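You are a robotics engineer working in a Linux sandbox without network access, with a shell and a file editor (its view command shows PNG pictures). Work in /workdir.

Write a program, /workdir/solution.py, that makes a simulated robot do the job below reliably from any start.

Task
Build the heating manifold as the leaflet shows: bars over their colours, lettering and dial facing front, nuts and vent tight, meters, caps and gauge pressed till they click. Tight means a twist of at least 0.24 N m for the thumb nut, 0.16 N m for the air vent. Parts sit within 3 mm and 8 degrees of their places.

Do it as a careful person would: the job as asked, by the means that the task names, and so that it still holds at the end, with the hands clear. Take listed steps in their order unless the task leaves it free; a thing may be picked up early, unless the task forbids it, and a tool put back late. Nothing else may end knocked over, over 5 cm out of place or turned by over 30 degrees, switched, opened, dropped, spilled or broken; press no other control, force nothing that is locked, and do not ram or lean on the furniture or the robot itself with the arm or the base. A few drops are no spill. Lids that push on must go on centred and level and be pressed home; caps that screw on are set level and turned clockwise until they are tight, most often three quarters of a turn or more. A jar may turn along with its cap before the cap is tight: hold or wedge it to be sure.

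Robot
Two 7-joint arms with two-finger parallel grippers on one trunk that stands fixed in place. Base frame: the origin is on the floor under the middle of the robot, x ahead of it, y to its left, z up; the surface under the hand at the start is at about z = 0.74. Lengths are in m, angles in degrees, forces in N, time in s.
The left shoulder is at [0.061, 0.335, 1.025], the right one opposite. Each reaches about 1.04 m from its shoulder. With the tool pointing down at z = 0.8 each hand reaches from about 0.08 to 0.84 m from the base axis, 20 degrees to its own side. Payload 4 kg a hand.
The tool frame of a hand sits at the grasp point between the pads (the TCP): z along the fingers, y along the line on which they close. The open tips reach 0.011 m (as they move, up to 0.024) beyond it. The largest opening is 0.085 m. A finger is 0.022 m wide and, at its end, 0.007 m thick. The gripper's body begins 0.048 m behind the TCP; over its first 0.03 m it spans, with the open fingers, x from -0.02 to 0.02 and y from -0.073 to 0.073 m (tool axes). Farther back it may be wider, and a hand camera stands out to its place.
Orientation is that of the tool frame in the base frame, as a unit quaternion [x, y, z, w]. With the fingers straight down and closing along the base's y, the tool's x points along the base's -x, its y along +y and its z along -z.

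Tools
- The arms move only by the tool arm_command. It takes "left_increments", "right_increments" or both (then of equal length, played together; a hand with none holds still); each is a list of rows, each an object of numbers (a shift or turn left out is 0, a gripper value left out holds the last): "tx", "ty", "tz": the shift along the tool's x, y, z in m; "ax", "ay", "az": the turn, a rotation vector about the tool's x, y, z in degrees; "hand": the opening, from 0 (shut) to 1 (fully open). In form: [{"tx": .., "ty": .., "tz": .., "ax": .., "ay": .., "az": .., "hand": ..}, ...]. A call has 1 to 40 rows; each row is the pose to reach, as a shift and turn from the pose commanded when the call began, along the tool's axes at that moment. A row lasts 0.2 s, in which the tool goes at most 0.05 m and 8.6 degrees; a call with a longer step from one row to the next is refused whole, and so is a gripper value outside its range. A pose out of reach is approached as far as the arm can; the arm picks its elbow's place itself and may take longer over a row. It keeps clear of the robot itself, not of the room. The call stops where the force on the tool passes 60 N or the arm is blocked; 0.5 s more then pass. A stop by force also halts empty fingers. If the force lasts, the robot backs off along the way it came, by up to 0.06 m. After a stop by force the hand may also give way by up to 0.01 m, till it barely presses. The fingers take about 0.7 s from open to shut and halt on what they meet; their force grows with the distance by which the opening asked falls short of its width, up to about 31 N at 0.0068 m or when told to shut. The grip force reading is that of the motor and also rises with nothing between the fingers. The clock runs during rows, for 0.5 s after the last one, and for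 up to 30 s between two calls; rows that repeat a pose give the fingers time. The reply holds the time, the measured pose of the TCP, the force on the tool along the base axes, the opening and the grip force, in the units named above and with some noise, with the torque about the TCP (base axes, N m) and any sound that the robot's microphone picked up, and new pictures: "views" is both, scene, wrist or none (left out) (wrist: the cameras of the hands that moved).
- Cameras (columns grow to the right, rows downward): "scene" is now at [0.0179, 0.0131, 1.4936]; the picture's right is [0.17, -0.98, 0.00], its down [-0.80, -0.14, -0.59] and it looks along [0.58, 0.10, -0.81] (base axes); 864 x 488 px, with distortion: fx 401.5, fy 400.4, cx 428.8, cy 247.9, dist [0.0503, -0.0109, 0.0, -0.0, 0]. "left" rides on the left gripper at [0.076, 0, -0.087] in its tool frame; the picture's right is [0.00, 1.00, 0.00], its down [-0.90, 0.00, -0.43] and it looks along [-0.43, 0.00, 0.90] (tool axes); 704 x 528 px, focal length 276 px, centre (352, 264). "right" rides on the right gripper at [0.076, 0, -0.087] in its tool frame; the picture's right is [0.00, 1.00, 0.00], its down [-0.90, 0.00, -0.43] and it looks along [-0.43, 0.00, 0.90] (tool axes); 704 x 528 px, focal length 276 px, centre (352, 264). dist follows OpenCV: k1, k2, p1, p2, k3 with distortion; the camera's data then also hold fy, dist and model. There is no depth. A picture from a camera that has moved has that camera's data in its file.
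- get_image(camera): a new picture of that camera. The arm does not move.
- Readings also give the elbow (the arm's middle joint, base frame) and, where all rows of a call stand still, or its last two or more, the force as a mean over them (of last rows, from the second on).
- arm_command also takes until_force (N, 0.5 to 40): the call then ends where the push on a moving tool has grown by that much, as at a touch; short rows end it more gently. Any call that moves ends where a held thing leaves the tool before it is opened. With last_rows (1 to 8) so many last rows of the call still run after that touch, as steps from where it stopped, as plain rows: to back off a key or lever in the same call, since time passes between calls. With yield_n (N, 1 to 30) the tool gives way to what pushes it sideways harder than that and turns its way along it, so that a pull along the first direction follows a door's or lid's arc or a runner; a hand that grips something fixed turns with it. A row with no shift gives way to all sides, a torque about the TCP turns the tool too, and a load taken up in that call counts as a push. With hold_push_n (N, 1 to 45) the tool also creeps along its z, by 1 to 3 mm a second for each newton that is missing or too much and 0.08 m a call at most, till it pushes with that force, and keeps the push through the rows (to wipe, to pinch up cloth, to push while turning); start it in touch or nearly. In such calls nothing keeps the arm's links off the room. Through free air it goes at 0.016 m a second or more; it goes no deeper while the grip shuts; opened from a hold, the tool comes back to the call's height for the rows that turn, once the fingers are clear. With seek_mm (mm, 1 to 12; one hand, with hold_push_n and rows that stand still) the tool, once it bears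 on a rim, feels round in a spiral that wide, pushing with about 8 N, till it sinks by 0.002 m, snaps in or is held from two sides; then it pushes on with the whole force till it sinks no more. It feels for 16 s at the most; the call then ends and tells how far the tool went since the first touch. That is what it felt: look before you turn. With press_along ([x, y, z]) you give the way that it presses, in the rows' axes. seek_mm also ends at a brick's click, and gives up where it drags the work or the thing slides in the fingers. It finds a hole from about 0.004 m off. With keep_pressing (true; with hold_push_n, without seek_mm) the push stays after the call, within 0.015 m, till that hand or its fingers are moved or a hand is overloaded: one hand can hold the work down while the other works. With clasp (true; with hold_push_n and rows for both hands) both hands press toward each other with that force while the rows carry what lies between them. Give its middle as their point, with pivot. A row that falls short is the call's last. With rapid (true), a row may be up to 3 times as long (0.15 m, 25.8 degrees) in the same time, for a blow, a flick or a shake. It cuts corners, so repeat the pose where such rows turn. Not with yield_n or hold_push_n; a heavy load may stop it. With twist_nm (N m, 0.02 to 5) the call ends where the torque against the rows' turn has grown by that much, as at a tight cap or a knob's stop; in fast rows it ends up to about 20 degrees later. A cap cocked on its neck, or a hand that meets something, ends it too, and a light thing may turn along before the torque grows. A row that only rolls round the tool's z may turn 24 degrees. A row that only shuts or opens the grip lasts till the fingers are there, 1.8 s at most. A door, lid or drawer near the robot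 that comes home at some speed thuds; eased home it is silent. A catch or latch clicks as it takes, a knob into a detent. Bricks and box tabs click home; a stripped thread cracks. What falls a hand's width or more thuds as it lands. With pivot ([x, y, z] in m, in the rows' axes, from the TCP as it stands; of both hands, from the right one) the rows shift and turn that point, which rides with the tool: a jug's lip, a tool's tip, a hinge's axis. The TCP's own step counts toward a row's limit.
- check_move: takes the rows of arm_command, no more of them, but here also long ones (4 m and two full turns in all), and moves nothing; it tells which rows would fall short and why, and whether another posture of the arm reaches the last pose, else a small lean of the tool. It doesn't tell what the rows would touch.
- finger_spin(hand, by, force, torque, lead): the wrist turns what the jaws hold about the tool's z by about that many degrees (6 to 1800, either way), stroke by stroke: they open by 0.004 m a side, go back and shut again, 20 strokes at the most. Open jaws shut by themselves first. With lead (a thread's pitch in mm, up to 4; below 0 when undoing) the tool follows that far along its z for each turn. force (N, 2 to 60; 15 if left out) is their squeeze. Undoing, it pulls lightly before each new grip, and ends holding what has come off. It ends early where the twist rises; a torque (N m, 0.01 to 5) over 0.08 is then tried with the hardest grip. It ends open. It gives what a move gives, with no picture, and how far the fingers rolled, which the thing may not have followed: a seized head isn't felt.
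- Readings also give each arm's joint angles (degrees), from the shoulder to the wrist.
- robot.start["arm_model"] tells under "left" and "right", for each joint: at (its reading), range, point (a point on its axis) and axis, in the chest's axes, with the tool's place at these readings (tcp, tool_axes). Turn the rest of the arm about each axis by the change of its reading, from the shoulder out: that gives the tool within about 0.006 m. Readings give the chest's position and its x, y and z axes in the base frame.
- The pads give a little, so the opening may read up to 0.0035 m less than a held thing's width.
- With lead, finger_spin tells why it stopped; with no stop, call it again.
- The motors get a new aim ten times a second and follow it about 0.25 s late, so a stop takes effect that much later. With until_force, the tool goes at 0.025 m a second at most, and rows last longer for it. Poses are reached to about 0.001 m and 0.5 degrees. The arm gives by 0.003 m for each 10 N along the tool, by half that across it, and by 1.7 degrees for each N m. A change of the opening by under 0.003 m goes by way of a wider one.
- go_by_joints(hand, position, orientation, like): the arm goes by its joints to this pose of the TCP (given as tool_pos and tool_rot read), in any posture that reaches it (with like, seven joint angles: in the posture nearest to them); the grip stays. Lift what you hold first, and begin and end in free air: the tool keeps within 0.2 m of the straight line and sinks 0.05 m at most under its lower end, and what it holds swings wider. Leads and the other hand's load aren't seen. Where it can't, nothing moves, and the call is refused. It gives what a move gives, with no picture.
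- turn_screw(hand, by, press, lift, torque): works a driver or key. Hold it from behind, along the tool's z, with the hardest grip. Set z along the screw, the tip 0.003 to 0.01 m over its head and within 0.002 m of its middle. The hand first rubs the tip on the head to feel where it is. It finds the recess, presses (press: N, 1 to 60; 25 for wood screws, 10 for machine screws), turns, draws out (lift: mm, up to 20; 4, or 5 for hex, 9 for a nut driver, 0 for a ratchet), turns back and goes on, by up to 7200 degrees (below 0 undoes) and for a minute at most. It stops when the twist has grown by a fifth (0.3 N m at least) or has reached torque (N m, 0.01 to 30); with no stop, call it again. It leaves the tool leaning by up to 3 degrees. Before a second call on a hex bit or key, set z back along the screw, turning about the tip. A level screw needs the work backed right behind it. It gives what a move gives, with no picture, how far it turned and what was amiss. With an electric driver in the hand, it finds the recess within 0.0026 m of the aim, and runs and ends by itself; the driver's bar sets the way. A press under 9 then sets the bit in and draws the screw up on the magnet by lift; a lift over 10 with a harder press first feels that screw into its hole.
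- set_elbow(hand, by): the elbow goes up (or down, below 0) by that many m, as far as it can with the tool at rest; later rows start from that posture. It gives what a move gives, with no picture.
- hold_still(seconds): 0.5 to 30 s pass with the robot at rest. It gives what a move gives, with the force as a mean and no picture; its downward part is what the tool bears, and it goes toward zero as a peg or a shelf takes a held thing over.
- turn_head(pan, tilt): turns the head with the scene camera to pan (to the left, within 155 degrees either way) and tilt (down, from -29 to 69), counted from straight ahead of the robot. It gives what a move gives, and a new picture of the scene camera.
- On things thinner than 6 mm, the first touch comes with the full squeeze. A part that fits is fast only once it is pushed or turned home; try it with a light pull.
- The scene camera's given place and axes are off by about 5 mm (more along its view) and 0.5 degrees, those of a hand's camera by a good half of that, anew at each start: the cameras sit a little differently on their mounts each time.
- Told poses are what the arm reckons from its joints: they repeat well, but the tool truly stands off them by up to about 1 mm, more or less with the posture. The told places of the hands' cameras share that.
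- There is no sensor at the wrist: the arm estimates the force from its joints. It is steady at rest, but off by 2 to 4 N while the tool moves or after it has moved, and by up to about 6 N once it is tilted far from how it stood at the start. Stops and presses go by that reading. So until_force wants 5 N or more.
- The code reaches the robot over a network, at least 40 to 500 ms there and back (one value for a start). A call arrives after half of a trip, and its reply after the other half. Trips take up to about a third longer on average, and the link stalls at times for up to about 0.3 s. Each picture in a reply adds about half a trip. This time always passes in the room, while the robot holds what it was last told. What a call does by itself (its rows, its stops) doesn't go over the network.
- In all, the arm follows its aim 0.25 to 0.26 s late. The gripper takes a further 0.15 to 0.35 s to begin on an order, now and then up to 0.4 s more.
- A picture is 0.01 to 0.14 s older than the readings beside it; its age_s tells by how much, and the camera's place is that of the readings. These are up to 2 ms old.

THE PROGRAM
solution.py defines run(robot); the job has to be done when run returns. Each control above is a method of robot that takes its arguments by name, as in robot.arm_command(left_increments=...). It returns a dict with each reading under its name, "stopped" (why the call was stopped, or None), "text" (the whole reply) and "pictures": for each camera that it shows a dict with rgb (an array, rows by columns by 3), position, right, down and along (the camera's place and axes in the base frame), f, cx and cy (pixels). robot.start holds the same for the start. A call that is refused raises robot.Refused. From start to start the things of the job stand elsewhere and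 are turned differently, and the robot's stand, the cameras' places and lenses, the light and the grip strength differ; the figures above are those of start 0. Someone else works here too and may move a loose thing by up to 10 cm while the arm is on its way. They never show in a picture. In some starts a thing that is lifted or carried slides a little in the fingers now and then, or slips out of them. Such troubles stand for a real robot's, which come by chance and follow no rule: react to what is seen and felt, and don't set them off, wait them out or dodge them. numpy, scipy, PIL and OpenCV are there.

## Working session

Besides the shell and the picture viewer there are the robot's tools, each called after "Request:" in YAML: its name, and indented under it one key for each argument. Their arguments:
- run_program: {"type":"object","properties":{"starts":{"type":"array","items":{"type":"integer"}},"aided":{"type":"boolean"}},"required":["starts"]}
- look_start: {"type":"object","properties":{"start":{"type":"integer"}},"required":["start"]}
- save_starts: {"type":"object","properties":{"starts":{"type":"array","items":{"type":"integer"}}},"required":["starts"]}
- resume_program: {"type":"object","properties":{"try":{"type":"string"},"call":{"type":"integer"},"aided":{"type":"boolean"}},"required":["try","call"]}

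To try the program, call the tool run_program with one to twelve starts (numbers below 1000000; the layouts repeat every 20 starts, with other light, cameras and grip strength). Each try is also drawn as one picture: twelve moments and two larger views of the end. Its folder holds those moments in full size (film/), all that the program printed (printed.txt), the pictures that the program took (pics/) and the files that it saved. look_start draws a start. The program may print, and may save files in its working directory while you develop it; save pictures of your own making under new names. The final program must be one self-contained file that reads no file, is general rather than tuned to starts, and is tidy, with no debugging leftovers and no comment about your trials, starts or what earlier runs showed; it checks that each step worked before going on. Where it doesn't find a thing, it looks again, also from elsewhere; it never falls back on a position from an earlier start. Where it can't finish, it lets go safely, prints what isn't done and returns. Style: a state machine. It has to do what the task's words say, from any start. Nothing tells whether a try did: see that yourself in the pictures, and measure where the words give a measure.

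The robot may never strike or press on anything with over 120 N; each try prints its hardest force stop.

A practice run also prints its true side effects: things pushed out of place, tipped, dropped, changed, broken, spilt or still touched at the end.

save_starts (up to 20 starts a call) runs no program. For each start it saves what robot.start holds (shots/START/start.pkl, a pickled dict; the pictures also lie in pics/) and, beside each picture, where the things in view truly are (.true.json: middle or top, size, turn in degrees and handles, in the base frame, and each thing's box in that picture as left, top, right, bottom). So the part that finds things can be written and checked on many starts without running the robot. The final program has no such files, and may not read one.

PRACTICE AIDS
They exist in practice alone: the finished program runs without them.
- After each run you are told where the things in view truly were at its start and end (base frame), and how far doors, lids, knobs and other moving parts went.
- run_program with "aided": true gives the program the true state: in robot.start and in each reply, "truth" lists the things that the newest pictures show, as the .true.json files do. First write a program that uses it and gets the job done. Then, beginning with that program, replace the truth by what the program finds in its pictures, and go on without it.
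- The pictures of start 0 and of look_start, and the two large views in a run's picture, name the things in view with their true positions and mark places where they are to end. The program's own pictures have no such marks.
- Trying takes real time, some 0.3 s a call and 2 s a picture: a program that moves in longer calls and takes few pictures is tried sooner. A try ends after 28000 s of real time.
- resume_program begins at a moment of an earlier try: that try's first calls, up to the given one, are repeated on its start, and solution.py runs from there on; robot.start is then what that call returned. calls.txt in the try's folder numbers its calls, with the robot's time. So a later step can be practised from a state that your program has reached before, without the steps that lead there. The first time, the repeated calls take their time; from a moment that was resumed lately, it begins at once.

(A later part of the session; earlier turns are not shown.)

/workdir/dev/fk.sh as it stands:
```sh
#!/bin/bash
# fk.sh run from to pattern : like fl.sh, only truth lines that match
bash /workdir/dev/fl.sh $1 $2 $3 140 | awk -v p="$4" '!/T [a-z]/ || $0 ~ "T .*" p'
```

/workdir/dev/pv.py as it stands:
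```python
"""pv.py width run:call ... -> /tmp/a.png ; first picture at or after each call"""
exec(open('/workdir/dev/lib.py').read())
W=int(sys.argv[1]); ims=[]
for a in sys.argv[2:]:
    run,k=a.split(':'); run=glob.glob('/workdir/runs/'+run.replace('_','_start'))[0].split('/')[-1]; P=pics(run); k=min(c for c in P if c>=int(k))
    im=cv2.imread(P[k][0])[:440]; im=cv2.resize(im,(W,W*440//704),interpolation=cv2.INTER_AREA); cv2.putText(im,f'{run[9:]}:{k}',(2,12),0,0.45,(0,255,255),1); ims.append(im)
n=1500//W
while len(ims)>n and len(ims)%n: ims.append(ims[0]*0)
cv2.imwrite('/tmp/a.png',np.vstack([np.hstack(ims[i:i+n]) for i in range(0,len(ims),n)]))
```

```bash
cd /workdir; cat src/d_bench.py; cat dev/mk.py
```

```text
# ----------------------------------------------------------------------------
# What stands on the bench
# ----------------------------------------------------------------------------

CELL = 5                 # of the height map
NOWHERE = pose(2000)     # stands for the pose of what has not been seen yet


@dataclass(eq=False)
class Thing:
    kind: Kind
    place: np.ndarray
    holder: "Thing" = None          # the bracket, rack or stand with which it goes; itself if it lies on one by chance

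    def root(self):
        return self.holder or self

    def perched(self):
        self.holder = self
        return self

    def middle(self):
        return (self.place @ self.kind.shape.middle)[:3, 3]

    def upright_frame(self):
        return self.place @ self.kind.rest

    def footprint(self):
        return cv2.convexHull(np.float32(carry(self.place, self.kind.shape.corners)[:, :2]))

    def overlaps(self, other):
        return cv2.intersectConvexConvex(self.footprint(), other.footprint())[0] > 100

    def right_way_round(self, view, known):
        """This thing or its twin, as the picture tells, or else as it was known to be."""
        if not self.kind.twin:
            return self
        twin = Thing(self.kind.twin[0], self.place @ self.kind.twin[1])
        return max((self, twin), key=lambda thing: sense(view, thing.kind, thing.place) + 0.4 * any(
            old.kind is thing.kind and alike(old.place, thing.place, 15, 90 if old.kind.repeat else 180)
            for old in known))

    def blends(self, other, view):
        """Whether the two cover much the same part of a picture."""
        hulls = [cv2.convexHull(np.float32(view.project(carry(thing.place, thing.kind.shape.corners))))
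                 for thing in (self, other)]
        return cv2.intersectConvexConvex(*hulls)[0] > 0.5 * min(map(cv2.contourArea, hulls))


def turns(kind, step):
    return [pose(yaw=yaw) for yaw in np.arange(0, kind.repeat or 1, step)]


def spun(kind, place):
    """The pose changed about the thing's middle in the ways that its colours may not tell apart."""
    middle = pose(*kind.paint[0][1].mean(0)[:2])
    span = norm(carry(inv(middle), kind.shape.corners)[:, :2], axis=1).max()
    step = 180 if kind.part is STRAP else min(20, 500 / span)
    return [place @ middle @ turn @ inv(middle) for turn in turns(kind, step)]


def fit_part(views, kind, place, spread, blockers):
    """A part's best fit. A strap is also tried farther along itself, since its long edges match anywhere."""
    best = fit(views, kind.shape, place, spread, 4, blockers)
    if kind.part is STRAP:
        best = best_fit(views, kind.shape, [best[0] @ pose(x) for x in (0, -6, 6)], spread, 4, blockers)
    return best


def resting(part, place):
    """A part at any pose, as the kind whose way of resting is nearest to that."""
    if part is COLLAR and tilt_of(place) > 90:
        place = place @ pose(z=part.shape.corners[:, 2].max(), pitch=180)
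    spins = [pose(yaw=yaw) for yaw in range(0, 360, part.repeat if part.repeat > 60 else 15)]
    things = [Thing(part, place)] + [Thing(kind, place @ spin @ inv(kind.rest))
                                     for kind in FALLEN if kind.part is part for spin in spins]
    return min(things, key=lambda thing: round(tilt_of(thing.place)))


def cells(points):
    """Column and row of each point in the height map."""
    return np.int32(np.clip(np.rint(points[:, :2] / CELL) + [0, 200], 0, [239, 399]))


def lookup(grid, points):
    """A map's values at these points."""
    return grid[tuple(cells(points).T[::-1])]


class Bench:
    def __init__(self):
        self.leaflet, self.bracket, self.rack = NOWHERE, Thing(BRACKET, NOWHERE), Thing(RACK, NOWHERE)
        bars = [Thing(kind, raised(NOWHERE, STAND_Z), Thing(STAND, NOWHERE)) for kind in BARS]
        self.things = [self.bracket, self.rack, *bars, *(bar.holder for bar in bars),
                       *(Thing(kind, NOWHERE @ slot, self.rack) for kind, slot in RACKED)]
        self.missing = [self.rack, *(bar.holder for bar in bars)]   # holders that have to be found
        self.astray = set()                                         # parts that may have fallen over
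        self.mirages = []                                           # parts that seemed to be at a spot but were not

    def located(self):
        return [thing for thing in self.things if thing.root() not in self.missing]

    def shapes(self, *without):
        return [(thing.kind.shape, thing.place) for thing in self.located() if thing not in without]

    def loose(self):
        return [thing for thing in self.things if thing.kind.grips and not thing.holder]

    def shift(self, thing, place):
        """Note a thing's new pose; all that goes with it follows. Returns the change."""
        change = place @ inv(thing.place)
        for other in self.things:
            if other.root() is thing.root():
                other.place = change @ other.place
        return change

    # -- room

    def floor(self, step):
        """Spots of the bench that the leaflet, the boxes and the walls leave free."""
        spots = dots(range(-660, 76, step), range(-620, 612, step), [0])
        return carry(self.leaflet, spots[(spots[:, 0] < -8) | (abs(spots[:, 1]) > 218)])

    def relief(self, *without):
        """A map of how high things reach."""
        heights = np.full((400, 240), BENCH_Z, np.float32)
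        shapes = self.shapes(*without) + [(LEAFLET_STEPS, self.leaflet)]
        solids = [carry(place, prism.corners) for shape, place in shapes for prism in shape.prisms]
        for corners in sorted(solids, key=lambda corners: corners[:, 2].max()):
            cv2.fillConvexPoly(heights, cv2.convexHull(cells(corners)), float(corners[:, 2].max()))
        return heights

    def waiting_pose(self, sign):
        """Where the left hand (1) or the right one (-1) waits, high at its own side."""
        return tool_pose(350, self.leaflet[1, 3] + sign * 400, BENCH_Z + 330, 180)

    def free_spots(self, thing):
        """Places with room around them; first those that are nearest to both arms."""
        room = CELL * cv2.distanceTransform(np.uint8(self.relief(thing) <= BENCH_Z), cv2.DIST_L2, 5)
        spots = dots(range(350, 700, 10), range(-420, 421, 10), [BENCH_Z])
        room = lookup(room, spots) - norm(thing.kind.shape.corners[:, :2], axis=1).max()
        cost = norm(abs(spots[:, :2]) + [-60, 335], axis=1) + 5 * np.maximum(70 - room, 0)
        chosen = []
        for spot in spots[room > 8][np.argsort(cost[room > 8])]:
            if len(chosen) < 10 and all(norm(spot - other) > 80 for other in chosen):
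                chosen.append(spot)
        return chosen

    def way_out(self, thing, level, enough):
        """The short shift that gives a thing the most room, or enough, from all that is higher than `level`."""
        room = CELL * cv2.distanceTransform(np.uint8(self.relief(thing) < level), cv2.DIST_L2, 5)
        outline = carry(thing.place, thing.kind.shape.skin)
        shifts = np.vstack([np.c_[circle(distance), np.zeros(24)] for distance in (0, 8, 15, 25, 40)])
        scores = [min(lookup(room, outline + shift).min(), enough) - 0.1 * norm(shift) for shift in shifts]
        return pose(*shifts[np.argmax(scores)])

    def gaps(self, shape, place, *without):
        """How far the hand's shape at this pose stays from each thing near it."""
        gaps = [LEAFLET.shape.gap(carry(inv(self.leaflet) @ place, shape.skin)).min()]
        extent = norm(shape.corners @ place[:2, :3].T, axis=1).max()
        for other, where in self.shapes(*without):
            if apart(place, where) < other.radius + extent:
                relative = inv(where) @ place
                gaps.append(min(other.gap(carry(relative, shape.skin)).min(),
                                shape.gap(carry(inv(relative), other.skin)).min()))
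        return np.array(gaps)

    # -- finding things

    def clear(self, view, *without):
        """The pixels that no known thing but these covers."""
        return view.clear(self.shapes(*without) + [(Shape(LEAFLET.shape.drawn), self.leaflet)])

    def find_missing(self, views):
        """Look for the missing holders, each as a whole with what it holds."""
        for root in list(self.missing):
            group = [(thing.kind, inv(root.place) @ thing.place) for thing in self.things if thing.root() is root]
            shape = sum((kind.shape.moved(place) for kind, place in group[1:]), group[0][0].shape.moved(group[0][1]))
            paint = [(colour, carry(place, points)) for kind, place in group if kind.shape.radius > 100
                     for colour, points in kind.paint]
            whole = Kind("whole", shape, paint, 360 if root is self.bracket else 180)
            sights = [(view, self.clear(view, *self.loose())) for view in views]
            fits = [best_fit([min(views, key=lambda view: apart(view.place, place))], shape,
                             [place, place @ pose(yaw=180)], (6, 6, 0, 3), 12, self.shapes(*self.loose()))
                    for place in [root.place, *candidates(sights, whole, turns(whole, 5), self.floor(7), 0.55)[:3]]]
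            place, quality = max(fits, key=lambda result: result[1])
            if quality > 0.55:
                self.shift(root, place)
                self.missing.remove(root)

    def track(self, view, thing, reach, blockers=()):
        """Fit a large thing to a picture, within `reach` of its known pose; returns the change, or None."""
        place, quality = fit([view], thing.kind.shape, thing.place, (reach / 2, reach / 2, 1, reach / 8), reach,
                             self.shapes(thing) + list(blockers))
        return self.shift(thing, place) if quality > 0.38 else None

    def match(self, view, thing, spread, heights=(0,)):
        """Where a picture shows a part near its known pose, or that much higher; None if it doesn't."""
        kind, (colour, points) = thing.kind, thing.kind.paint[0]
        best, least = None, 0.3 if thing.holder else 0.45
        for height, yaw in itertools.product(heights, (0, 20, -20) if kind.repeat == 60 else (0,)):
            place, quality = fit([view], kind.shape, thing.place @ pose(z=height, yaw=yaw),
                                 (*spread, 6 * bool(kind.repeat)), 4, self.shapes(thing))
            score = quality * colour_share([(view, view.clear())], colour, carry(place, points)) - 0.08 * bool(height)
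            if score > least:
                best, least = place, score
        return best

    def check_rack(self, view, kinds):
        """Look whether parts of these kinds stand in their holes."""
        if any(kind in kinds for kind, _ in RACKED):
            self.track(view, self.rack, 12)
        for kind, slot in RACKED:
            thing = Thing(kind, self.rack.place @ slot, self.rack)
            vacant = all(apart(thing.place, other.place) > 15 for other in self.things)
            if kind in kinds and vacant and self.match(view, thing, (2, 2, 0)) is not None:
                self.things.append(thing)

    def guesses(self, view, clear):
        """Kinds and poses that the colours of a picture suggest. Fallen parts are only told from nearby."""
        spots = self.floor(3)
        busy = cv2.dilate(np.uint8(clear & ~view.colours["bench"]), np.ones((5, 5)))
        spots = spots[view.read(busy, view.project(spots + [0, 0, 12])) > 0]
        distances = norm(spots - view.place[:3, 3], axis=1)
        for kind in (*SCATTERED, *(kind for kind in (METER, VENT, GAUGE, *FALLEN) if kind.part in self.astray)):
            near = distances < (520 if kind in SCATTERED else min(420, 1.7 * (view.place[2, 3] - BENCH_Z)))
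            rests = turns(kind, 4 if kind.part is STRAP else 12 if kind.repeat > 60 else 60)
            for place in candidates([(view, clear)], kind, rests, spots[near], 0.55):
                yield from ((kind, seed) for seed in spun(kind, place))

    def notice(self, view):
        """Bring the loose parts up to date with a picture; returns those that it shows."""
        known, clear = self.shapes(*self.loose()), self.clear(view, *self.loose())
        before = self.loose()
        for thing in before:
            if colour_share([(view, clear)], "bench", carry(thing.place, thing.kind.paint[0][1])) > 0.7:
                self.things.remove(thing)
        loose, found = self.loose(), []
        for kind, place in [(old.kind, old.place) for old in loose] + [*self.guesses(view, clear)]:
            whole = view.sees(carry(inv(view.place) @ place, kind.shape.skin[::3]))[1].mean() > 0.8
            if whole and stands_out(view, clear, kind, place) > 0.5:
                place, quality = fit_part([view], kind, place, (3, 3, 0, 10 * bool(kind.repeat)), known)
                distinct = stands_out(view, clear, kind, place)
                least = 0.6 if kind.part is STRAP and STRAP in self.astray else 0.7
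                if quality > 0.5 and distinct > least and quality + distinct > least + 0.7:
                    thing = Thing(kind, place).right_way_round(view, loose)
                    familiar = any(old.kind is thing.kind and apart(old.place, place) < 5 for old in loose)
                    score = quality + distinct + 0.1 * sense(view, thing.kind, thing.place) + 0.05 * familiar
                    found.append((score, thing))
        fresh = []
        for _, thing in sorted(found, key=lambda entry: -entry[0]):
            rivals = fresh + [old for old in loose if thing.kind.righting and old.kind.part is not thing.kind.part]
            if not any(thing.overlaps(other) or thing.blends(other, view) for other in rivals):
                fresh.append(thing)
        self.things = [old for old in self.things if old not in loose or not any(map(old.overlaps, fresh))] + fresh
        if self.astray:     # what has fallen may have knocked others over
            self.astray |= {old.kind.part for old in before
                            if all(apart(old.place, new.place) > 8 for new in self.loose())}
        return fresh

    def find_perched(self, views, part, around, reach, hints=()):
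        """Look in several pictures for a part that lies anyhow, as on something or against it.

        Returns how well the likeliest pose matches (0 to 1) and the thing at that pose, or None.
        """
        known, best = self.shapes(), (0.0, None)
        solids = known + [(LEAFLET.shape, self.leaflet)]
        scans = [Scan(view, solids) for view in views]
        spots = np.random.default_rng(0).uniform((-reach, -reach, 0), (reach, reach, 1), (1000 * reach, 3))
        spots[:, :2] += around[:2]
        tops = lookup(cv2.dilate(self.relief(), np.ones((9, 9))), spots) + 35
        spots[:, 2] = BENCH_Z + 8 + spots[:, 2] * (tops - BENCH_Z - 8)
        flips = [part.shape.middle @ flip @ inv(part.shape.middle) for flip in (pose(), pose(pitch=180), pose(yaw=180))]
        mirages = [spot for kind, spot in self.mirages if kind is part]
        ports = [port for bar in self.things if bar.kind in BARS and part in (INSERT, VENT)   # they are of brass too
                 for port in carry(bar.place, dots(PORT_X, [0], (40, 52)))]
        seeds = [*hints, *hunt(scans, part, spots, mirages + ports)]
        for seed, flip in itertools.product(seeds, flips[:2 + (part.repeat == 360)]):
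            place, quality = fit_part(views, part, seed @ flip, (3, 3, 3, 10 * bool(part.repeat), 10, 10), known)
            seen, hits = np.array([scan.colours(part, place[None])[:, 0] for scan in scans]).T
            skin, thing = carry(place, part.shape.skin), resting(part, place)
            gap = min(skin[:, 2].min() - BENCH_Z, *(shape.gap(carry(inv(at), skin)).min() for shape, at in solids))
            score = quality * hits.sum() / max(seen.sum(), 0.5) * (1.3 if part in BARS else 1)
            decoys = mirages if any(seed is hint for hint in hints) else mirages + ports
            new = all(norm(thing.middle() - spot) > 10 for spot in decoys)
            if score > best[0] and np.sort(seen)[-2] > 0.2 and -7 < gap < 6 and new:
                best = score, thing
        return best
"""mk.py [final] [ck=path] [state=name] [hook=file]"""
import sys,glob
src=''.join(open(f).read() for f in sorted(glob.glob('/workdir/src/[a-z]_*.py')))
if 'final' not in sys.argv:
    cfg=dict(a.split('=',1) for a in sys.argv[1:])
    if 'ck' in cfg: cfg['ck']=[sorted(glob.glob('/workdir/runs/'+c+'*'))[0] for c in cfg['ck'].split(',')]; print(cfg['ck'])
    hook=open('/workdir/dev/'+cfg['hook']).read() if 'hook' in cfg else ''
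    src+=open('/workdir/dev/tail.py').read().replace('__CFG__',repr(cfg)).replace('__HOOK__',hook)
open('/workdir/solution.py','w').write(src); compile(src,'s','exec')
```

```bash
cd /workdir; for a in "036_start13|collar 3" "036_start421|insert" "036_start422|insert" "036_start422|vent"; do IFS='|' read r p <<< "$a"; echo "== $r $p"; grep -n -i "$p" runs/$r/printed.txt | cut -c1-160 | head -30; done; cat /tmp/ep.sh
```

```text
== 036_start13 collar 3
2:HOOK skip collar 3 tries
== 036_start421 insert
1:HOOK skip insert 3 tries
== 036_start422 insert
1:HOOK skip insert 3 not found
== 036_start422 vent
2:HOOK skip air vent tries
#!/bin/bash
# ep.sh run "job" : from its hook drop to its skip
f=/workdir/runs/$1/log.txt
a=$(awk -v p="HOOK drop $2|$2: stopped.*left the tool" '/^ +#[0-9]+/{n=substr($1,2)} $0~p{print n; exit}' $f); b=$(awk -v p="HOOK skip $2" '/^ +#[0-9]+/{n=substr($1,2)} $0~p{print n; exit}' $f)
echo "== $1 $a $b"; bash /workdir/dev/fk.sh $1 $a $b "$3" | cut -c1-${4:-130}
```

```bash
cd /workdir; bash /tmp/ep.sh 036_start13 "collar 3" collar | head -50; bash /tmp/ep.sh 036_start421 "insert 3" insert | head -50; cat dev/h_mix.py | head -80
```

```text
== 036_start13 743 890
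#743 >> HOOK drop collar 3 [570,-35,918]
#743 >> collar 3: slip
search[746] #750 >> hunt 130 collar s0.89  on its side [599,-93,767] 3
#758 >> hunt 30 collar s0.73  on its side [599,-92,769] 1
[758] plan left collar on its side [601,-91,752,178,0] 179 lean -1 RELAY collar on its side[601,-91,752,178,0] 
#763 plan left collar on its side [600,-91,752,177,0] 178 lean -1 RELAY collar on its side[600,-91,752,177,0] 
drag[763] #771 >> collar 3: the left arm fell short of its goal
[773] plan right collar on its side [600,-21,752,177,0] 178 lean -1 RELAY collar on its side[430,-10,740,-120,0] 
#777 >> collar 3: the collar on its side is not where it was
#777 plan right collar on its side [600,-21,752,177,0] 178 lean -1 RELAY collar on its side[430,-10,740,-120,0] 
search[777] #780 >> hunt 130 collar s0.75  on its side [598,-84,768] 6
#788 >> hunt 30 collar s0.62  on its side [598,-84,768] 8
[788] plan left collar on its side [593,-84,751,-0,8] 179 lean 8 RELAY collar on its side[593,-84,751,-0,8] 
#792 plan left collar on its side [592,-83,751,-0,8] 179 lean 8 RELAY collar on its side[592,-83,751,-0,8] 
drag[792] #795 T red lock collar [600,-83,769,-92,92]
#796 T red lock collar [598,-90,769,-96,90]
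#800 >> collar 3: the left arm fell short of its goal
[802] plan right collar on its side [592,-13,751,-0,8] 179 lean 8 RELAY collar on its side[430,-10,740,30,0] 
#806 >> collar 3: the collar on its side is not where it was
#806 plan right collar on its side [592,-13,751,-0,8] 179 lean 8 RELAY collar on its side[430,-10,740,30,0] 
search[806] #809 >> hunt 130 collar s0.86  on its side [597,-91,768] 2
#816 >> hunt 30 collar s0.65  on its side [595,-90,773] 8
[816] plan right collar on its side [591,-89,756,-6,7] 189 lean 7 RELAY collar on its side[591,-89,756,-6,7] 
#821 plan right collar on its side [591,-89,756,-8,7] 187 lean 7 RELAY collar on its side[591,-89,756,-8,7] 
#826 T red lock collar [597,-74,769,88,90]
#829 T red lock collar [562,36,824,66,0]
[831] plan right collar on its side [591,-19,756,-8,7] 187 lean 0 RELAY collar on its side[430,-10,740,30,0] 
#833 >> collar 3: the collar on its side is not where it was
#833 plan right collar on its side [591,-19,756,-8,7] 187 lean 0 RELAY collar on its side[430,-10,740,30,0] 
search[833] #836 >> hunt 130 collar s0.84  on its side [595,-74,770] 8
#844 >> hunt 30 collar s0.78  on its side [597,-74,771] 1
[844] plan left collar on its side [598,-74,753,178,0] 178 lean -0 RELAY collar on its side[598,-74,753,178,0] 
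#849 plan left collar on its side [599,-73,753,178,0] 179 lean -0 RELAY collar on its side[599,-73,753,178,0] 
drag[849] #853 T red lock collar [597,-83,769,89,90]
[858] plan left collar on its side [599,-3,753,178,0] 179 lean -0 RELAY collar on its side[360,80,740,150,0] 
#860 >> collar 3: the collar on its side is not where it was
#860 plan left collar on its side [599,-3,753,178,0] 179 lean -0 RELAY collar on its side[360,80,740,150,0] 
search[860] #866 >> hunt 130 collar s0.78  on its side [595,-83,771] 7
#872 >> hunt 30 collar s0.73  on its side [596,-83,773] 2
[872] plan left collar on its side [593,-82,756,-2,2] 177 lean 2 RELAY collar on its side[593,-82,756,-2,2] 
#876 plan left collar on its side [594,-82,756,-2,2] 178 lean 2 RELAY collar on its side[594,-82,756,-2,2] 
drag[876] #879 T red lock collar [597,-81,769,89,90]
#880 T red lock collar [599,-73,769,92,90]
#884 >> collar 3: the left arm fell short of its goal
[886] plan right collar on its side [594,-12,756,-2,2] 178 lean 12 RELAY collar on its side[430,-10,740,60,0] 
#890 >> collar 3: the collar on its side is not where it was
#890 plan right collar on its side [594,-12,756,-2,2] 178 lean 12 RELAY collar on its side[430,-10,740,60,0] 
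#890 >> HOOK skip collar 3 tries
== 036_start421 269 357
#269 >> HOOK drop insert 3 [621,82,879]
#269 >> insert 3: slip
search[272] #279 >> hunt 130 insert s0.78  on its side [530,87,761] 4
#285 >> hunt 30 insert s0.67  on its side [530,86,761] 4
[285] plan right insert on its side [533,84,751,162,4] 253 lean 2 RELAY insert on its side[533,84,751,162,4] 
#289 plan right insert on its side [533,84,751,163,4] 254 lean -12 RELAY insert on its side[533,84,751,163,4] 
drag[289] #292 T valve insert [530,86,762,76,89]
#293 T valve insert [569,90,762,75,90]
#295 T valve insert [573,88,762,75,90]
#296 T valve insert [572,88,762,83,85]
[298] plan left insert on its side [578,84,751,163,4] 75 lean 18 RELAY insert on its side[360,-90,740,-90,0] 
#302 plan left insert on its side [574,84,751,163,4] 73 lean 0 RELAY insert on its side[360,-90,740,-120,0] 
#306 T valve insert [569,96,762,43,85]
#307 >> insert 3: the fingers are 0 mm apart,and not on the part
[307] >> insert 3: the insert on its side is not where it was
search[311] #315 >> hunt 130 insert s0.67  on its side [568,99,763] 13
#322 >> hunt 30 insert s0.70  on its side [569,98,765] 7
[322] plan right insert on its side [571,97,755,129,7] 250 lean -12 RELAY insert on its side[360,-90,740,150,0] 
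#327 plan right insert on its side [570,96,755,128,7] 248 lean -12 RELAY insert on its side[350,-10,740,120,0] 
#330 T valve insert [572,94,762,36,89]
#331 T valve insert [569,98,762,19,90]
set_down[334] #335 >> insert 3: the fingers are 0 mm apart,and not on the part
search[338] #341 >> hunt 130 insert s0.00
search[341] #348 >> hunt 130 insert s0.66  [566,98,773] 41
#354 >> hunt 30 insert s0.47  on its side [569,100,769] 45
[354] >> insert 3: no insert can be taken hold of
#357 >> HOOK skip insert 3 tries
import random
DROP = dict(done=set(), drag=set(), armed=None, searches=0, rng=None)
_carry0, _follow0, _search0, _choose1, _move0, _seton0 = Builder.carry, Arm.follow, Builder.search, Builder.choose, Builder.plan_move, Builder.set_on
def rng(self):
    if DROP['rng'] is None: DROP['rng'] = random.Random(int(self.bench.bracket.place[0, 3]) + int(CFG.get('seed', 0)))
    return DROP['rng']
def carry_(self):
    chance = dict(e.split(':') for e in CFG.get('p', '').split(',') if e)
    p = next((float(v) for k, v in chance.items() if k in self.job.name), 0 if 'bar' in self.job.name else float(CFG.get('rest', 0.3)))
    if self.job.name not in DROP['done']:
        DROP['done'].add(self.job.name); DROP['searches'] = 0
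        if rng(self).random() < p: DROP['armed'], DROP['left'] = self, rng(self).randrange(3, 30)
    return _carry0(self)
def follow_(self, poses, opening=None, **options):
    b = DROP['armed']
    if b is None: return _follow0(self, poses, opening, **options)
    if DROP['left'] >= len(poses) and 'views' not in options:
        DROP['left'] -= len(poses); return _follow0(self, poses, opening, **options)
    DROP['armed'] = None
    k = DROP['left'] if DROP['left'] < len(poses) else rng(b).randrange(len(poses))
    poses = (poses + [poses[-1]] * 3)[:k + 3]; rows = []
    for i, tool in enumerate(poses[:40]):
        step = inv(self.tool) @ tool; turn = Rotation.from_matrix(step[:3, :3]).as_rotvec(degrees=True)
        rows.append(dict(zip(("tx", "ty", "tz", "ax", "ay", "az"), map(float, [*step[:3, 3] / 1000, *turn]))))
        if i >= k - 2: rows[-1]['hand'] = min(1.0, (b.plan.grip.width + 6) / 85)
    self.call("arm_command", **{self.side + "_increments": rows})
    self.grip(0)
    LOG('>> HOOK drop', b.job.name, np.round(poses[k][:3, 3]).tolist())
    raise Setback('slip')
def skip(self, why):
    if 'bar' in self.job.name: print('HOOK skip', self.job.name, why); raise StopIteration
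    print('HOOK skip', self.job.name, why); self.jobs.remove(self.job); self.tries, self.failed, self.spots, self.clues = 0, [], None, []
    DROP['searches'] = 0
def search_(self):
    DROP['searches'] += 1
    if DROP['searches'] > 9 and self.job.name in DROP['done']:
        skip(self, 'not found'); return self.choose
    return _search0(self)
def choose_(self):
    if self.job and self.job in self.jobs and self.tries >= 14: skip(self, 'tries')
    return _choose1(self)
def move_(self, thing, arms):
    key = (self.job.name, thing.kind.name)
    if key not in DROP['drag'] and not thing.holder:
        DROP['drag'].add(key)
        if rng(self).random() < float(CFG.get('drag', 0)) * (3 if thing.kind.righting else 1): DROP['want'] = key
    if DROP.get('want') == key:
        plan = Planner(self.bench, arms, thing, self.failed).to_drag()
        if plan:
            if len(arms) == 1: DROP['want'] = None; LOG('>> HOOK drag', thing.kind.name, xyz(thing.place), 'to', xyz(plan.goal))
            return plan
    return _move0(self, thing, arms)
def seton_(self, thing):
    _seton0(self, thing)
    if self.job.twist and not CFG.get('tight'): self.job.fast = True
def print(*a): LOG('>>', *a); ('HOOK skip' in str(a[0]) or 'Traceback' in str(a[0]) or str(a[0]).startswith(('Not done', 'The man'))) and _print(*a)
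Builder.carry, Arm.follow, Builder.search, Builder.choose, Builder.plan_move, Builder.set_on = carry_, follow_, search_, choose_, move_, seton_
```

```bash
cd /workdir; cat dev/tail.py; bash /tmp/ep.sh 036_start19 "meter" meter | head -30; grep -n "HOOK skip" runs/036_start19/printed.txt runs/036_start17/printed.txt
```

```text
# ---- development harness
import pickle, os, time, io, traceback
CFG = dict(__CFG__)
class Proxy:
    def __init__(s, robot, n): s._r, s.n, s.start, s.Refused, s.last = robot, n, robot.start, robot.Refused, None
    def __getattr__(s, name):
        f = getattr(s._r, name)
        def g(**k):
            s.n += 1
            try: r = f(**k)
            except s._r.Refused as e:
                LOG(f'   #{s.n} {name} REFUSED {e}'); raise
            s.last = r
            side = k.get('hand') or ('left' if 'left_increments' in k else 'right')
            opt = {a: (np.round(b, 2).tolist() if isinstance(b, (list, float)) else b) for a, b in k.items() if 'increments' not in a and a not in ('hand', 'position', 'orientation', 'like')}
            rows = k.get(side + '_increments')
            extra = [l for l in r['text'].split('\n') if l.split(':')[0] not in r and l.strip() and not l.startswith(('time_s', 'stopped'))]
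            other = {a: b for a, b in r.items() if not a.startswith(('left', 'right', 'chest', 'head', 'time_s', 'text', 'pictures', 'truth', 'stopped'))}
            if r.get('truth'): TRUTH(r['truth'])
            if side + '_tool_pos' in r:
                LOG(f"   #{s.n} t{r['time_s']:.0f} {name[:6]} {side[0]} n{len(rows or [])} {opt} -> {np.round(1000*np.array(r[side+'_tool_pos']),1).tolist()} w{1000*r[side+'_gripper_width']:.1f} F{r[side+'_ft_force']} g{r[side+'_finger_force']:.0f} T{r[side+'_ft_torque'][2]} j3,7 {r[side+'_joint angles'][2]:.0f},{r[side+'_joint angles'][6]:.0f} ey{1000*r[side+'_elbow'][1]:.0f} {(r['stopped'] or '').split('; the commanded')[0].replace('the force on the tool changed by as much as was asked','TOUCH').replace('stopped in row','@')} {other or ''} {extra or ''}")
            return r
        return g
_SEEN = []
def TRUTH(t):
    things = t['things'] if isinstance(t, dict) and 'things' in t else t
    if isinstance(things, dict): things = [x for v in things.values() for x in (v['things'] if isinstance(v, dict) else v)]
    for x in things:
        if 'centre' not in x: continue
        key = (x['name'], np.r_[1000 * np.array(x['centre']), x['yaw'], x['tilt']])
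        if not any(n == key[0] and abs(v - key[1])[:3].max() < 1.5 and abs(v[4] - key[1][4]) < 2 and (abs(v[3] - key[1][3]) < 2 or 'nut' not in n and 'vent' not in n) for n, v in _SEEN):
            _SEEN.append(key); LOG('        T', key[0], np.round(key[1]).astype(int).tolist())
_LOGF = []
def LOG(*a):
    if not _LOGF: _LOGF.append(open('log.txt', 'w'))
    _print(*a, file=_LOGF[0], flush=True)
_print = print
def print(*a):
    _print(*a); LOG('>>', *a)
def xyz(T): return np.round(np.r_[T[:3, 3], wrap(yaw_of(T)), tilt_of(T)], 1).tolist()
KINDS = {v.name: v for v in list(globals().values()) + FALLEN if isinstance(v, Kind)}
class Pk(pickle.Pickler):
    def persistent_id(s, o):
        if isinstance(o, Proxy): return 'robot'
        if isinstance(o, Kind): return o.name
        if isinstance(o, dict) and 'pictures' in o: return 'reply'
    def reducer_override(s, o):
        if isinstance(o, type) and globals().get(o.__name__) is o and o.__name__ in ('Builder', 'Arm', 'Bench', 'Thing', 'Job', 'Plan', 'View', 'Shape', 'Prism', 'Grip', 'Way', 'Sign'):
            return eval, (f"__import__('builtins')._G['{o.__name__}']",)
        return NotImplemented
def unpk(path, robot):
    import builtins; builtins._G = globals()
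    class U(pickle.Unpickler):
        def persistent_load(s, i): return robot if i == 'robot' else None if i == 'reply' else KINDS[i]
    return U(open(path, 'rb')).load()
def wrap_state(name):
    f = getattr(Builder, name)
    def g(self, *a):
        os.makedirs('ck', exist_ok=True)
        with open(f'ck/{self.robot.n:04d}_{name}.pk', 'wb') as o: Pk(o).dump(self)
        t = time.process_time(); LOG(f'[{self.robot.n}] {name} {self.job.name if self.job else ""}')
        r = f(self, *a)
        if name in ('choose', 'approach', 'regrip') and self.job and self.plan and self.plan.arm:
            p = self.plan; c = p.arm.coordinates(p.thing.place @ p.grip.place)
            LOG('     plan', self.job.name, p.arm.side, p.thing.kind.name, xyz(p.thing.place), 'hand yaw %.0f lean %.0f' % (c[3], c[4]), 'RELAY ' + p.result.kind.name + str(xyz(p.result.place)) if p.result else '', 'cpu', round(time.process_time() - t, 1))
        if name in ('calibrate', 'search', 'examine'):
            LOG('     ', 'lacking', [k.name for k in self.lacking()], 'missing', [t.kind.name for t in self.bench.missing], 'leaflet', xyz(self.bench.leaflet)[:2], 'datum', [round(a.datum[2], 1) for a in self.arms], 'cpu', round(time.process_time() - t, 1))
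            for t in self.bench.things:
                if name == 'calibrate' or t.kind.part in self.bench.astray and t.holder in (None, t): LOG('     ', t.kind.name, xyz(t.place))
        return r
    g.__name__ = name
    setattr(Builder, name, g)
for _n in 'survey calibrate search examine choose approach drag grasp carry seat press tighten release inspect regrip set_down recover finish'.split(): wrap_state(_n)
_fit = fit
def fit(views, shape, place, *a, **k):
    r = _fit(views, shape, place, *a, **k)
    import sys as _s
    fr = _s._getframe(1)
    if fr.f_code.co_name == 'track' or 'self' in fr.f_locals and isinstance(fr.f_locals['self'], Builder): LOG('     fit', fr.f_code.co_name, 'd', xyz(inv(place) @ r[0]), 'at', xyz(r[0])[:3], 'q%.2f' % r[1])
    return r
_match = Bench.match
def match(self, view, thing, *a):
    r = _match(self, view, thing, *a)
    LOG('     match', thing.kind.name, None if r is None else xyz(inv(thing.place) @ r)[:4])
    return r
Bench.match = match
_fp0 = Bench.find_perched
def find_perched(self, views, part, around, reach, *a):
    s, t = r = _fp0(self, views, part, around, reach, *a)
    LOG('>> hunt', reach, part.name, 's%.2f' % s, *((t.kind.name[len(part.name):], np.round(t.middle()).astype(int).tolist(), round(tilt_of(t.place))) if t else ()))
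    return r
Bench.find_perched = find_perched
_choose0, _SEEN1 = Builder.choose, []
def choose(self):
    if any(j.done and j.name == CFG.get("until", "").replace("_", " ") for j in self.jobs): raise StopIteration
    if CFG.get("until") == "one":
        _SEEN1.append(sum(j.done for j in self.jobs))
        if _SEEN1[-1] > _SEEN1[0]: raise StopIteration
    return _choose0(self)
Builder.choose = choose
def _run(self, state):
    while state != self.finish:
        try: state = state()
        except StopIteration: raise
        except Exception as setback:
            if not isinstance(setback, Setback): print(traceback.format_exc())
            print(f"{self.job.name if self.job else 'survey'}: {setback}")
            self.tries += 1
            state = self.recover if self.tries < MOST_TRIES + 3 else self.finish
    self.finish()
Builder.run = _run
__HOOK__
def run(robot):
    try:
        if CFG.get('ck'):
            CFG['ck'] = min(CFG['ck'], key=lambda c: sum(norm(a.tool[:3, 3] + a.datum - 1000 * np.array(robot.start[a.side + '_tool_pos'])) for a in unpk(c, None).arms))
            n = int(os.path.basename(CFG['ck'])[:4]); p = Proxy(robot, n); b = unpk(CFG['ck'], p)
            state = getattr(b, CFG.get('state') or os.path.basename(CFG['ck'])[5:-3])
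            fresh = leaflet_jobs()
            for j, k in zip(b.jobs, fresh):
                for a, v in vars(k).items():
                    if a not in ('base', 'thing') and (a not in vars(j) or a in ('seat', 'entry', 'clicks', 'twist', 'thread')): setattr(j, a, v)
            for arm in b.arms:
                arm.reply = robot.start
        else:
            p = Proxy(robot, 0); b = Builder(p); state = b.choose
        b.run(state)
    except StopIteration: pass
    except Exception:
        print(traceback.format_exc())
== 036_start19 630 794
#630 >> HOOK drop meter 3 [499,-165,896]
#630 >> meter 3: slip
search[633] #637 >> hunt 130 meter s0.39  [507,-130,769] 45
#644 >> hunt 30 meter s0.68  on its side [508,-137,764] 3
[644] plan left meter on its side [511,-144,752,111,2] 66 lean 0 RELAY meter on its side[350,120,740,-180,0] 
#650 >> meter 3: the meter on its side is not where it was
#650 plan left meter on its side [511,-144,752,111,2] 66 lean 0 RELAY meter on its side[350,120,740,-180,0] 
search[650] #655 >> hunt 130 meter s0.72  on its side [508,-136,760] 4
#662 >> hunt 30 meter s0.63  on its side [508,-137,763] 1
[662] plan left meter on its side [511,-144,751,111,1] 67 lean 0 RELAY meter on its side[350,120,740,-180,0] 
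#667 >> meter 3: the meter on its side is not where it was
#667 plan left meter on its side [511,-144,751,111,1] 67 lean 0 RELAY meter on its side[350,120,740,-180,0] 
search[667] #672 >> hunt 130 meter s0.60  on its side [508,-137,765] 3
#680 >> hunt 30 meter s0.66  on its side [508,-137,763] 2
[680] plan left meter on its side [511,-144,751,111,2] 67 lean 0 RELAY meter on its side[350,120,740,-180,0] 
#686 >> meter 3: the meter on its side is not where it was
#686 plan left meter on its side [511,-144,751,111,2] 67 lean 0 RELAY meter on its side[350,120,740,-180,0] 
search[686] #692 >> hunt 130 meter s0.44  on its side [506,-133,764] 25
#698 >> hunt 30 meter s0.63  on its side [508,-137,764] 2
[698] plan left meter on its side [511,-144,753,111,1] 66 lean 0 RELAY meter on its side[350,120,740,-180,0] 
#704 >> meter 3: the meter on its side is not where it was
#704 plan left meter on its side [511,-144,753,111,1] 66 lean 0 RELAY meter on its side[350,120,740,-180,0] 
search[704] #709 >> hunt 130 meter s0.59  on its side [508,-137,763] 3
#716 >> hunt 30 meter s0.65  on its side [508,-136,763] 1
[716] plan left meter on its side [511,-143,752,111,0] 66 lean 0 RELAY meter on its side[440,120,740,-180,0] 
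#722 >> meter 3: the meter on its side is not where it was
#722 plan left meter on its side [511,-143,752,111,0] 66 lean 0 RELAY meter on its side[440,120,740,-180,0] 
search[722] #728 >> hunt 130 meter s0.60  on its side [508,-137,764] 2
#734 >> hunt 30 meter s0.60  on its side [509,-137,765] 1
runs/036_start19/printed.txt:1:HOOK skip meter 3 not found
runs/036_start17/printed.txt:1:HOOK skip thumb nut 2 not found
```

```bash
cd /workdir; cat src/f_plan.py
```

```text
# ----------------------------------------------------------------------------
# The leaflet's steps, and choosing an arm and a grip for each move
# ----------------------------------------------------------------------------

@dataclass(eq=False)
class Job:
    name: str
    kind: Kind
    base: "Job"             # whose part carries this one; None for the bracket
    seat: np.ndarray        # in the frame of that part
    entry: float            # it may first touch this far above its seat
    short: float = 4.5      # and it is on once it is this near
    clicks: bool = False
    twist: float = 0.0      # N m that it has to resist once it is screwed tight
    thread: float = 0.0     # it rests this far above its seat before it is screwed down
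    thing: Thing = None     # the part, once it is set on
    turning: bool = False   # it has been turned onto its thread
    fast: bool = False      # it has clicked, is tight or needs neither
    sure: bool = False      # it has been seen or felt there since
    done: bool = False


def leaflet_jobs():
    red = Job("red bar", RED_BAR, None, pose(0, -ROW_Y, CRADLE_Z), 22)
    blue = Job("blue bar", BLUE_BAR, None, pose(0, ROW_Y, CRADLE_Z), 22)
    studs, ports = list(enumerate((-STUD_X, STUD_X), 1)), list(enumerate(PORT_X[:3], 1))
    return [red, blue,
            *(Job(f"strap {n}", STRAP, None, pose(x, 0, 66, 90), 27, 2.0) for n, x in studs),
            *(Job(f"thumb nut {n}", NUT, None, pose(x, 0, 81.7), 17, twist=0.24, thread=7.5) for n, x in studs),
            *(Job(f"insert {n}", INSERT, blue, pose(x, 0, 31, 30), 13) for n, x in ports),
            *(Job(f"cap {n}", CAP, blue, pose(x, 0, 30), 32, clicks=True) for n, x in ports),
            Job("air vent", VENT, blue, pose(PORT_X[3], 0, 32), 13, twist=0.16, thread=4.9),
            *(Job(f"meter {n}", METER, red, pose(x, 0, 32, 30), 13, clicks=True) for n, x in ports),
            *(Job(f"collar {n}", COLLAR, red, pose(x, 0, 30), 62) for n, x in ports),
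            Job("gauge", GAUGE, red, pose(PORT_X[3], 0, 32), 13, clicks=True)]


@dataclass(eq=False)
class Plan:
    arm: Arm
    thing: Thing
    grip: Grip
    goal: np.ndarray        # the thing's pose as it is let go
    result: Thing = None    # what then stands on the bench or in stock; None on the manifold
    swing: int = 0          # how far the hand can turn it to either side
    rough: bool = False     # any hold will do
    askew: float = 0.0      # how far the fingers meet a bar off square

    def tool(self):
        """The tool's pose as it takes hold."""
        return self.thing.place @ rolled(self.askew) @ self.grip.place


def rolled(angle):
    """A bar's turn about its own axis."""
    return pose(z=15.4, roll=angle) @ pose(z=-15.4)


def same_poses(kind, place):
    """The poses at which a kind is as it is at this one."""
    return [place @ pose(yaw=yaw) for yaw in range(0, 360, kind.repeat or 15)]


def squeezed(held, grip):
    """The pose in the tool's frame that a part takes as the fingers centre and square it."""
    pinch = (grip.place @ grip.pinch())[:3, 3]
    turn = Rotation.align_vectors([[0, 1, 0]], [held[:3, :3] @ grip.place[:3, 1]])[0].as_matrix() @ held[:3, :3]
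    return frame(turn, carry(held, pinch) * [1, 0, 1] - turn @ pinch)


def makeshift_grips(thing):
    """Pinches from any side and on any end of a thing, wherever it is not much wider just beside the pads."""
    skin, middle, result = carry(thing.place, thing.kind.shape.skin), thing.middle(), []
    start = pose(*middle[:2], max(skin[:, 2].min() + 2, middle[2] - 8), yaw_of(thing.place))
    for grip, x, z, roll in itertools.product(grips(0, 0, leans=(0, 12, -12, 27, -27)), (0, 8, -8, 16, -16, 24, -24),
                                              (0, 7), (0, 12, -12)):
        pinch = start @ pose(z=z, yaw=yaw_of(grip.place)) @ pose(x, yaw=-yaw_of(grip.place)) @ grip.place @ grip.pinch()
        pinch = pinch @ pose(roll=roll)
        points = carry(inv(pinch), skin)
        between, near = (points[(abs(points[:, 0]) < 9 + more) & (points[:, 2] < INSET + more), 1] for more in (-1, 3))
        if len(between) > 3 and max(9, np.ptp(near) - 7) < (width := np.ptp(between)) < 70:
            tool = pinch @ pose(0, between.min() + width / 2, INSET - gripper_tip(width))
            cost = grip.cost / 2 + abs(x) + z + abs(roll) + width / 2 + 2 * (np.ptp(near) - width)
            result.append(Grip(inv(thing.place) @ tool, width, round(width + 10), cost))
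    return result


def reach_in(kind, grip):
    """How far the hand has to back out of a grip to be clear of the part."""
    points = carry(inv(grip.place), kind.shape.skin)
    return gripper_tip(grip.width) - points[abs(points[:, 0]) < 20, 2].min() + 5


def posture_cost(arm, tool, rise, most_tilt, bent_back):
    """How awkward a pose is for an arm that must also reach `rise` higher; infinite if it cannot."""
    wrist = arm.wrist(tool)
    across = max(0.0, -arm.sign * tool[1, 3], -arm.sign * (wrist + arm.shoulder)[1])
    ahead = (wrist + arm.shoulder)[0] - across / 2
    if across > 270 or ahead < 100 or not NEAREST < norm(wrist) < FARTHEST + 6 * most_tilt:
        return np.inf
    twist, nod, spin = arm.wrist_angles(tool)
    tilt = arm.within_reach(raised(tool, rise))[1] / most_tilt
    bendable = 20 <= nod <= 112 or bent_back and nod < -20
    if tilt > 1 or not bendable or abs(spin) > 145 or not 35 <= arm.winding(tool) <= 325:
        return np.inf
    return 20 * tilt + 80 * tilt ** 2 + (spin / 60) ** 2 + (twist / 40) ** 2 + (across / 100) ** 2 + 20 * (nod < 0)


class Planner:
    """Weighs the ways to take one thing and to set it down. Tool poses that have failed count against a way."""

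    def __init__(self, bench, arms, thing, failed):
        self.bench, self.arms, self.thing, self.failed = bench, arms, thing, failed
        self.known = {}

    def crowding(self, grip, tool):
        hand = gripper_shape(grip.opening)
        if carry(tool, hand.corners)[:, 2].min() < BENCH_Z + 1:
            return np.inf
        gaps = self.bench.gaps(hand, tool, self.thing) + 3 * (grip.width == 0)     # shut fingers may just brush
        return np.inf if gaps.min() < 1 else 0.5 * (np.maximum(9 - gaps, 0) ** 2).sum()

    def cost(self, arm, grip, place, rise, most_tilt):
        tool = place @ grip.place
        key = (arm, grip.opening, rise, most_tilt, np.int32(np.rint(tool * 50)).tobytes())
            cost = posture_cost(arm, tool, rise, most_tilt, self.thing.kind in BARS and tilt_of(tool) < 130)
            room = min(apart(self.bench.waiting_pose(-arm.sign), tool @ pose(z=z)) for z in (0, -arm.hand))
            cost += max(0, 210 - room) if room > 125 else np.inf
            if cost < np.inf:
                near = [where for other, where in self.failed if other is arm and apart(tool, where) < 25]
                same = sum(alike(tool, where, 25, 25) for where in near)
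                cost += self.crowding(grip, tool) + 10 * len(near) + (50 * same if same < 2 else np.inf)
            self.known[key] = cost

    def best(self, grips, goals, rise, most_tilt=8, skews=(0,)):
        """The best plan among the grips and the goals, each a pose and what results there; or None."""
        least, best = np.inf, None
        for grip, arm, askew in itertools.product(sorted(grips, key=lambda grip: grip.cost), self.arms, skews):
            if grip.cost >= least:
                break
            start = self.thing.place @ rolled(askew)
            first = grip.cost + 0.15 * askew ** 2 + self.cost(arm, grip, start, 15, most_tilt)
            for goal, result in goals:
                if first < least and (total := first + self.cost(arm, grip, goal, rise, 3.5)) < least:
                    least, best = total, Plan(arm, self.thing, grip, goal, result, askew=askew)
        return best

    def to_seat(self, seat, rise):
        kind = self.thing.kind
        return self.best(kind.grips, [(goal, None) for goal in same_poses(kind, seat)], rise)

    def fetch_bar(self, seat, rise):
        """A move for a bar that has been dropped. It need not be met squarely, since the fingers square it.

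        One on its side or back is let go on a stand, so far turned that it drops a quarter turn nearer to upright.
        """
        bench, kind, roll = self.bench, self.thing.kind, heading(self.thing.place[2, [2, 1]])
        holders, skews = [thing.holder for thing in bench.things], (0, 7, -7, 14, -14, 20, -20)
        stands = [raised(stand.place, STAND_Z) for stand in bench.located()
                  if stand.kind is STAND and stand not in holders]
        quarters = [quarter for quarter in (0, 90, -90, 180, -180) if abs(wrap(roll - quarter)) < 66]
        for quarter, beds in itertools.product(quarters, (stands, [seat])):
            if quarter:
                holds = grips(31, 19, ACROSS, (0, 10, -10), [-3], slack=20)
                holds = [replace(grip, place=rolled(-quarter) @ grip.place) for grip in holds]
                side = np.sign(quarter)
                goals = [(bed @ pose(0, -6 * side, 6) @ rolled(quarter - 58 * side),
                          Thing(kind, bed @ rolled(quarter - 90 * side)).perched())
                         for bed in (bed @ pose(yaw=yaw) for bed in beds for yaw in ACROSS)]
                plan = self.best(holds, goals, 15, 12, skews)
            else:
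                shallow = [replace(grip, cost=grip.cost + 15) for grip in grips(32, 14, ACROSS, slack=20)]
                plan = self.best(grips(32, 8, ACROSS, slack=22) + shallow, [(seat, None)], rise, 12, skews)
            if plan:
                return plan
        return None

    def righting_cost(self, kind, place):
        """How awkward it is to right a part on the spot."""
        goals = [pose(*place[:3, 3], yaw) @ kind.righting.release for yaw in range(0, 360, 30)]
        return min(grip.cost + self.cost(arm, grip, place, 15, 8)
                   + min(self.cost(arm, grip, goal, 15, 3.5) for goal in goals)
                   for grip in kind.righting.grips for arm in self.arms)

    def to_bench(self, way):
        """A move to a free spot, if possible such that the next one can be made from there."""
        thing = self.thing
        spots = [spot for spot in self.bench.free_spots(thing)
                 if way.result is not thing.kind or norm(spot - thing.place[:3, 3]) > 30]
        for handy, choice in itertools.product((True, False), (spots[:3], spots[3:])):
            results = [Thing(way.result, pose(*spot, yaw)) for spot in choice for yaw in range(0, 360, 30)]
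            if handy and way.result.righting:
                results = [result for result in results if self.righting_cost(way.result, result.place) < 60]
            plan = self.best(way.grips, [(result.place @ way.release, result) for result in results], 15)
            if plan:
                return plan
        return None

    def next_move(self, seat, rise):
        """Straight to the seat if that can be done, else turned upright or brought to a better spot."""
        thing, kind = self.thing, self.thing.kind
        if kind in BARS:
            return self.fetch_bar(seat, rise) if thing.holder is thing else self.to_seat(seat, rise)
        if kind.righting:
            thing.place = min(same_poses(kind, thing.place), key=lambda place: self.righting_cost(kind, place))
        plan = self.to_bench(kind.righting) if kind.righting else self.to_seat(seat, rise)
        cramped = plan and kind.righting and self.crowding(plan.grip, thing.place @ plan.grip.place) > 8 and all(
            norm(spot - thing.place[:3, 3]) > 25 for spot in self.bench.free_spots(thing))
        if not plan or cramped or self.hemmed():
            return self.aside() or plan or self.aside(makeshift=True) or self.to_drag()
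        return plan

    def aside(self, makeshift=False):
        """A move to a free spot, the same way up."""
        thing = self.thing
        plan = self.to_bench(Way(makeshift_grips(thing) if makeshift else thing.kind.grips, pose(), thing.kind))
        return plan and replace(plan, rough=makeshift or self.hemmed())

    def hemmed(self):
        """Whether the thing lies on something by chance, or has rolled under something."""
        thing = self.thing
        if thing.holder:
            return thing.holder is thing
        skin = carry(thing.place, thing.kind.shape.skin)
        return thing.kind.part in self.bench.astray and lookup(self.bench.relief(thing), skin).max() > skin[:, 2].max()

    def to_drag(self):
        """For a thing that leaves no room for a grip: the shut fingers press on its top and draw it into the open."""
        def free(goal):
            return all(self.bench.gaps(kind.shape, raised(place + share * (goal - place), 3), thing).min() > -1.5
                       for share in (0.35, 0.7, 1))

        def handiness(goal):
            cost = min(grip.cost + self.cost(arm, grip, goal, 15, 8) for grip in kind.grips for arm in self.arms)
            return cost + apart(goal, place) / 3, apart(goal, self.bench.bracket.place)

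        thing, kind, place = self.thing, self.thing.kind, self.thing.place
        goals = filter(free, [pose(*shift) @ place for length in (25, 45, 70) for shift in circle(length, sides=12)])
        top = pose(*kind.paint[0][1].mean(0)[:2], kind.shape.corners[:, 2].max())
        touches = [Grip(top @ tool_pose(0, 0, 1 + np.hypot(lean, roll) / 6, yaw, lean, roll) @ pose(z=-gripper_tip(0)),
                        0, 0, 0.06 * (lean ** 2 + roll ** 2))
                   for yaw, lean, roll in itertools.product(ALL_ROUND, (0, 14, -14, 27, -27), (0, 14, -14, 27, -27))]
        plans = (self.best(touches, [(goal, thing)], 15) for goal in sorted(goals, key=handiness)[:8])
        return next(filter(None, plans), None)

    def in_place(self):
        """A grip on the thing where it sits."""
        return self.best(self.thing.kind.grips, [(self.thing.place, None)], 0)

    def to_turn(self):
        """The grip on a round thing that allows the longest strokes about its axis."""
        plans, spot = [], self.thing.place[:3, 3]
        for arm, grip in itertools.product(self.arms, self.thing.kind.grips):
            if abs(wrap(yaw_of(grip.place) - 180)) < 1:
                grip, place = replace(grip, opening=round(grip.width + 9)), pose(*spot, heading(spot - arm.shoulder))
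                costs = np.cumsum([sum(self.cost(arm, grip, place @ pose(yaw=side * yaw), 0, 2.5) for side in (1, -1))
                                   for yaw in range(0, 76, 15)])
                steps = np.isfinite(costs).sum() - 1
                if steps >= 2:
                    cost = grip.cost + costs[steps] / steps / 4 - 10 * steps
                    plans.append((cost, Plan(arm, self.thing, grip, place, swing=15 * steps)))
        return min(plans, key=lambda entry: entry[0], default=(0, None))[1]
```

```bash
cd /workdir; python3 dev/pv.py 500 036_19:644 036_19:648 036_19:649 036_19:650; sed -n '/\[644\] approach/,/\[650\] choose/p' runs/036_start19/log.txt | cut -c1-170; ls runs/036_start19/ck | awk -F_ '$1>=640 && $1<=652'; bash /tmp/ep.sh 036_start17 "thumb nut 2" "nut" | head -14
```

```text
[644] approach meter 3
   #645 t1337 set_el r n0 {'by': 0.3} -> [506.6, -130.2, 897.4] w85.1 F[0.8, -0.4, 0.6] g0 T0.03 j3,7 -21,106 ey-326   
   #646 t1340 arm_co r n10 {} -> [432.3, -302.0, 979.9] w85.1 F[1.1, 1.5, -0.4] g0 T-0.05 j3,7 -6,70 ey-346   
   #647 t1343 arm_co r n10 {} -> [349.3, -493.5, 1071.3] w85.1 F[-0.2, 1.7, -0.1] g0 T-0.01 j3,7 11,30 ey-343   
   #648 t1346 arm_co l n10 {} -> [434.3, 69.6, 958.3] w85.1 F[1.1, -0.6, 0.2] g0 T0.28 j3,7 3,30 ey230   
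   #649 t1348 arm_co l n9 {'views': 'wrist'} -> [503.9, -117.9, 871.8] w85.1 F[0.8, -1.3, 0.3] g0 T0.3 j3,7 -8,65 ey111   
     match meter on its side None
   #650 t1349 arm_co l n1 {'views': 'wrist'} -> [502.9, -115.4, 875.4] w85.1 F[0.4, -2.0, -0.5] g0 T0.28 j3,7 -8,65 ey115   
     match meter on its side None
>> meter 3: the meter on its side is not where it was
     plan meter 3 left meter on its side [511.3, -144.7, 752.7, 111.3, 2.8] hand yaw 66 lean 0 RELAY meter on its side[350.0, 120.0, 740.0, -180.0, 0.0] cpu 0.1
[650] choose meter 3
0644_approach.pk
0644_choose.pk
0650_choose.pk
0650_search.pk
== 036_start17 216 365
#216 >> HOOK drop thumb nut 2 [556,72,866]
#216 >> thumb nut 2: slip
search[219] #226 >> hunt 130 thumb nut s0.44  on its side [605,120,780] 7
#237 >> hunt 30 thumb nut s0.66  on its side [598,123,767] 9
[237] plan left thumb nut on its side [602,125,752,-155,9] 175 lean -12 RELAY thumb nut on its side[350,130,740,-180,0] 
#241 >> thumb nut 2: the thumb nut on its side is not where it was
#241 plan left thumb nut on its side [602,125,752,-155,9] 175 lean -12 RELAY thumb nut on its side[350,130,740,-180,0] 
search[241] #245 >> hunt 130 thumb nut s0.47  on its side [625,178,839] 23
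#253 >> hunt 30 thumb nut s0.34  on its side [649,151,764] 14
search[253] #259 >> hunt 130 thumb nut s0.35  on its side [562,52,765] 16
#266 >> hunt 30 thumb nut s0.23  on its side [566,23,783] 15
search[266] #272 >> hunt 130 thumb nut s0.37  on its side [606,-43,839] 21
#283 >> hunt 30 thumb nut s0.32  on its side [594,-48,824] 12
```

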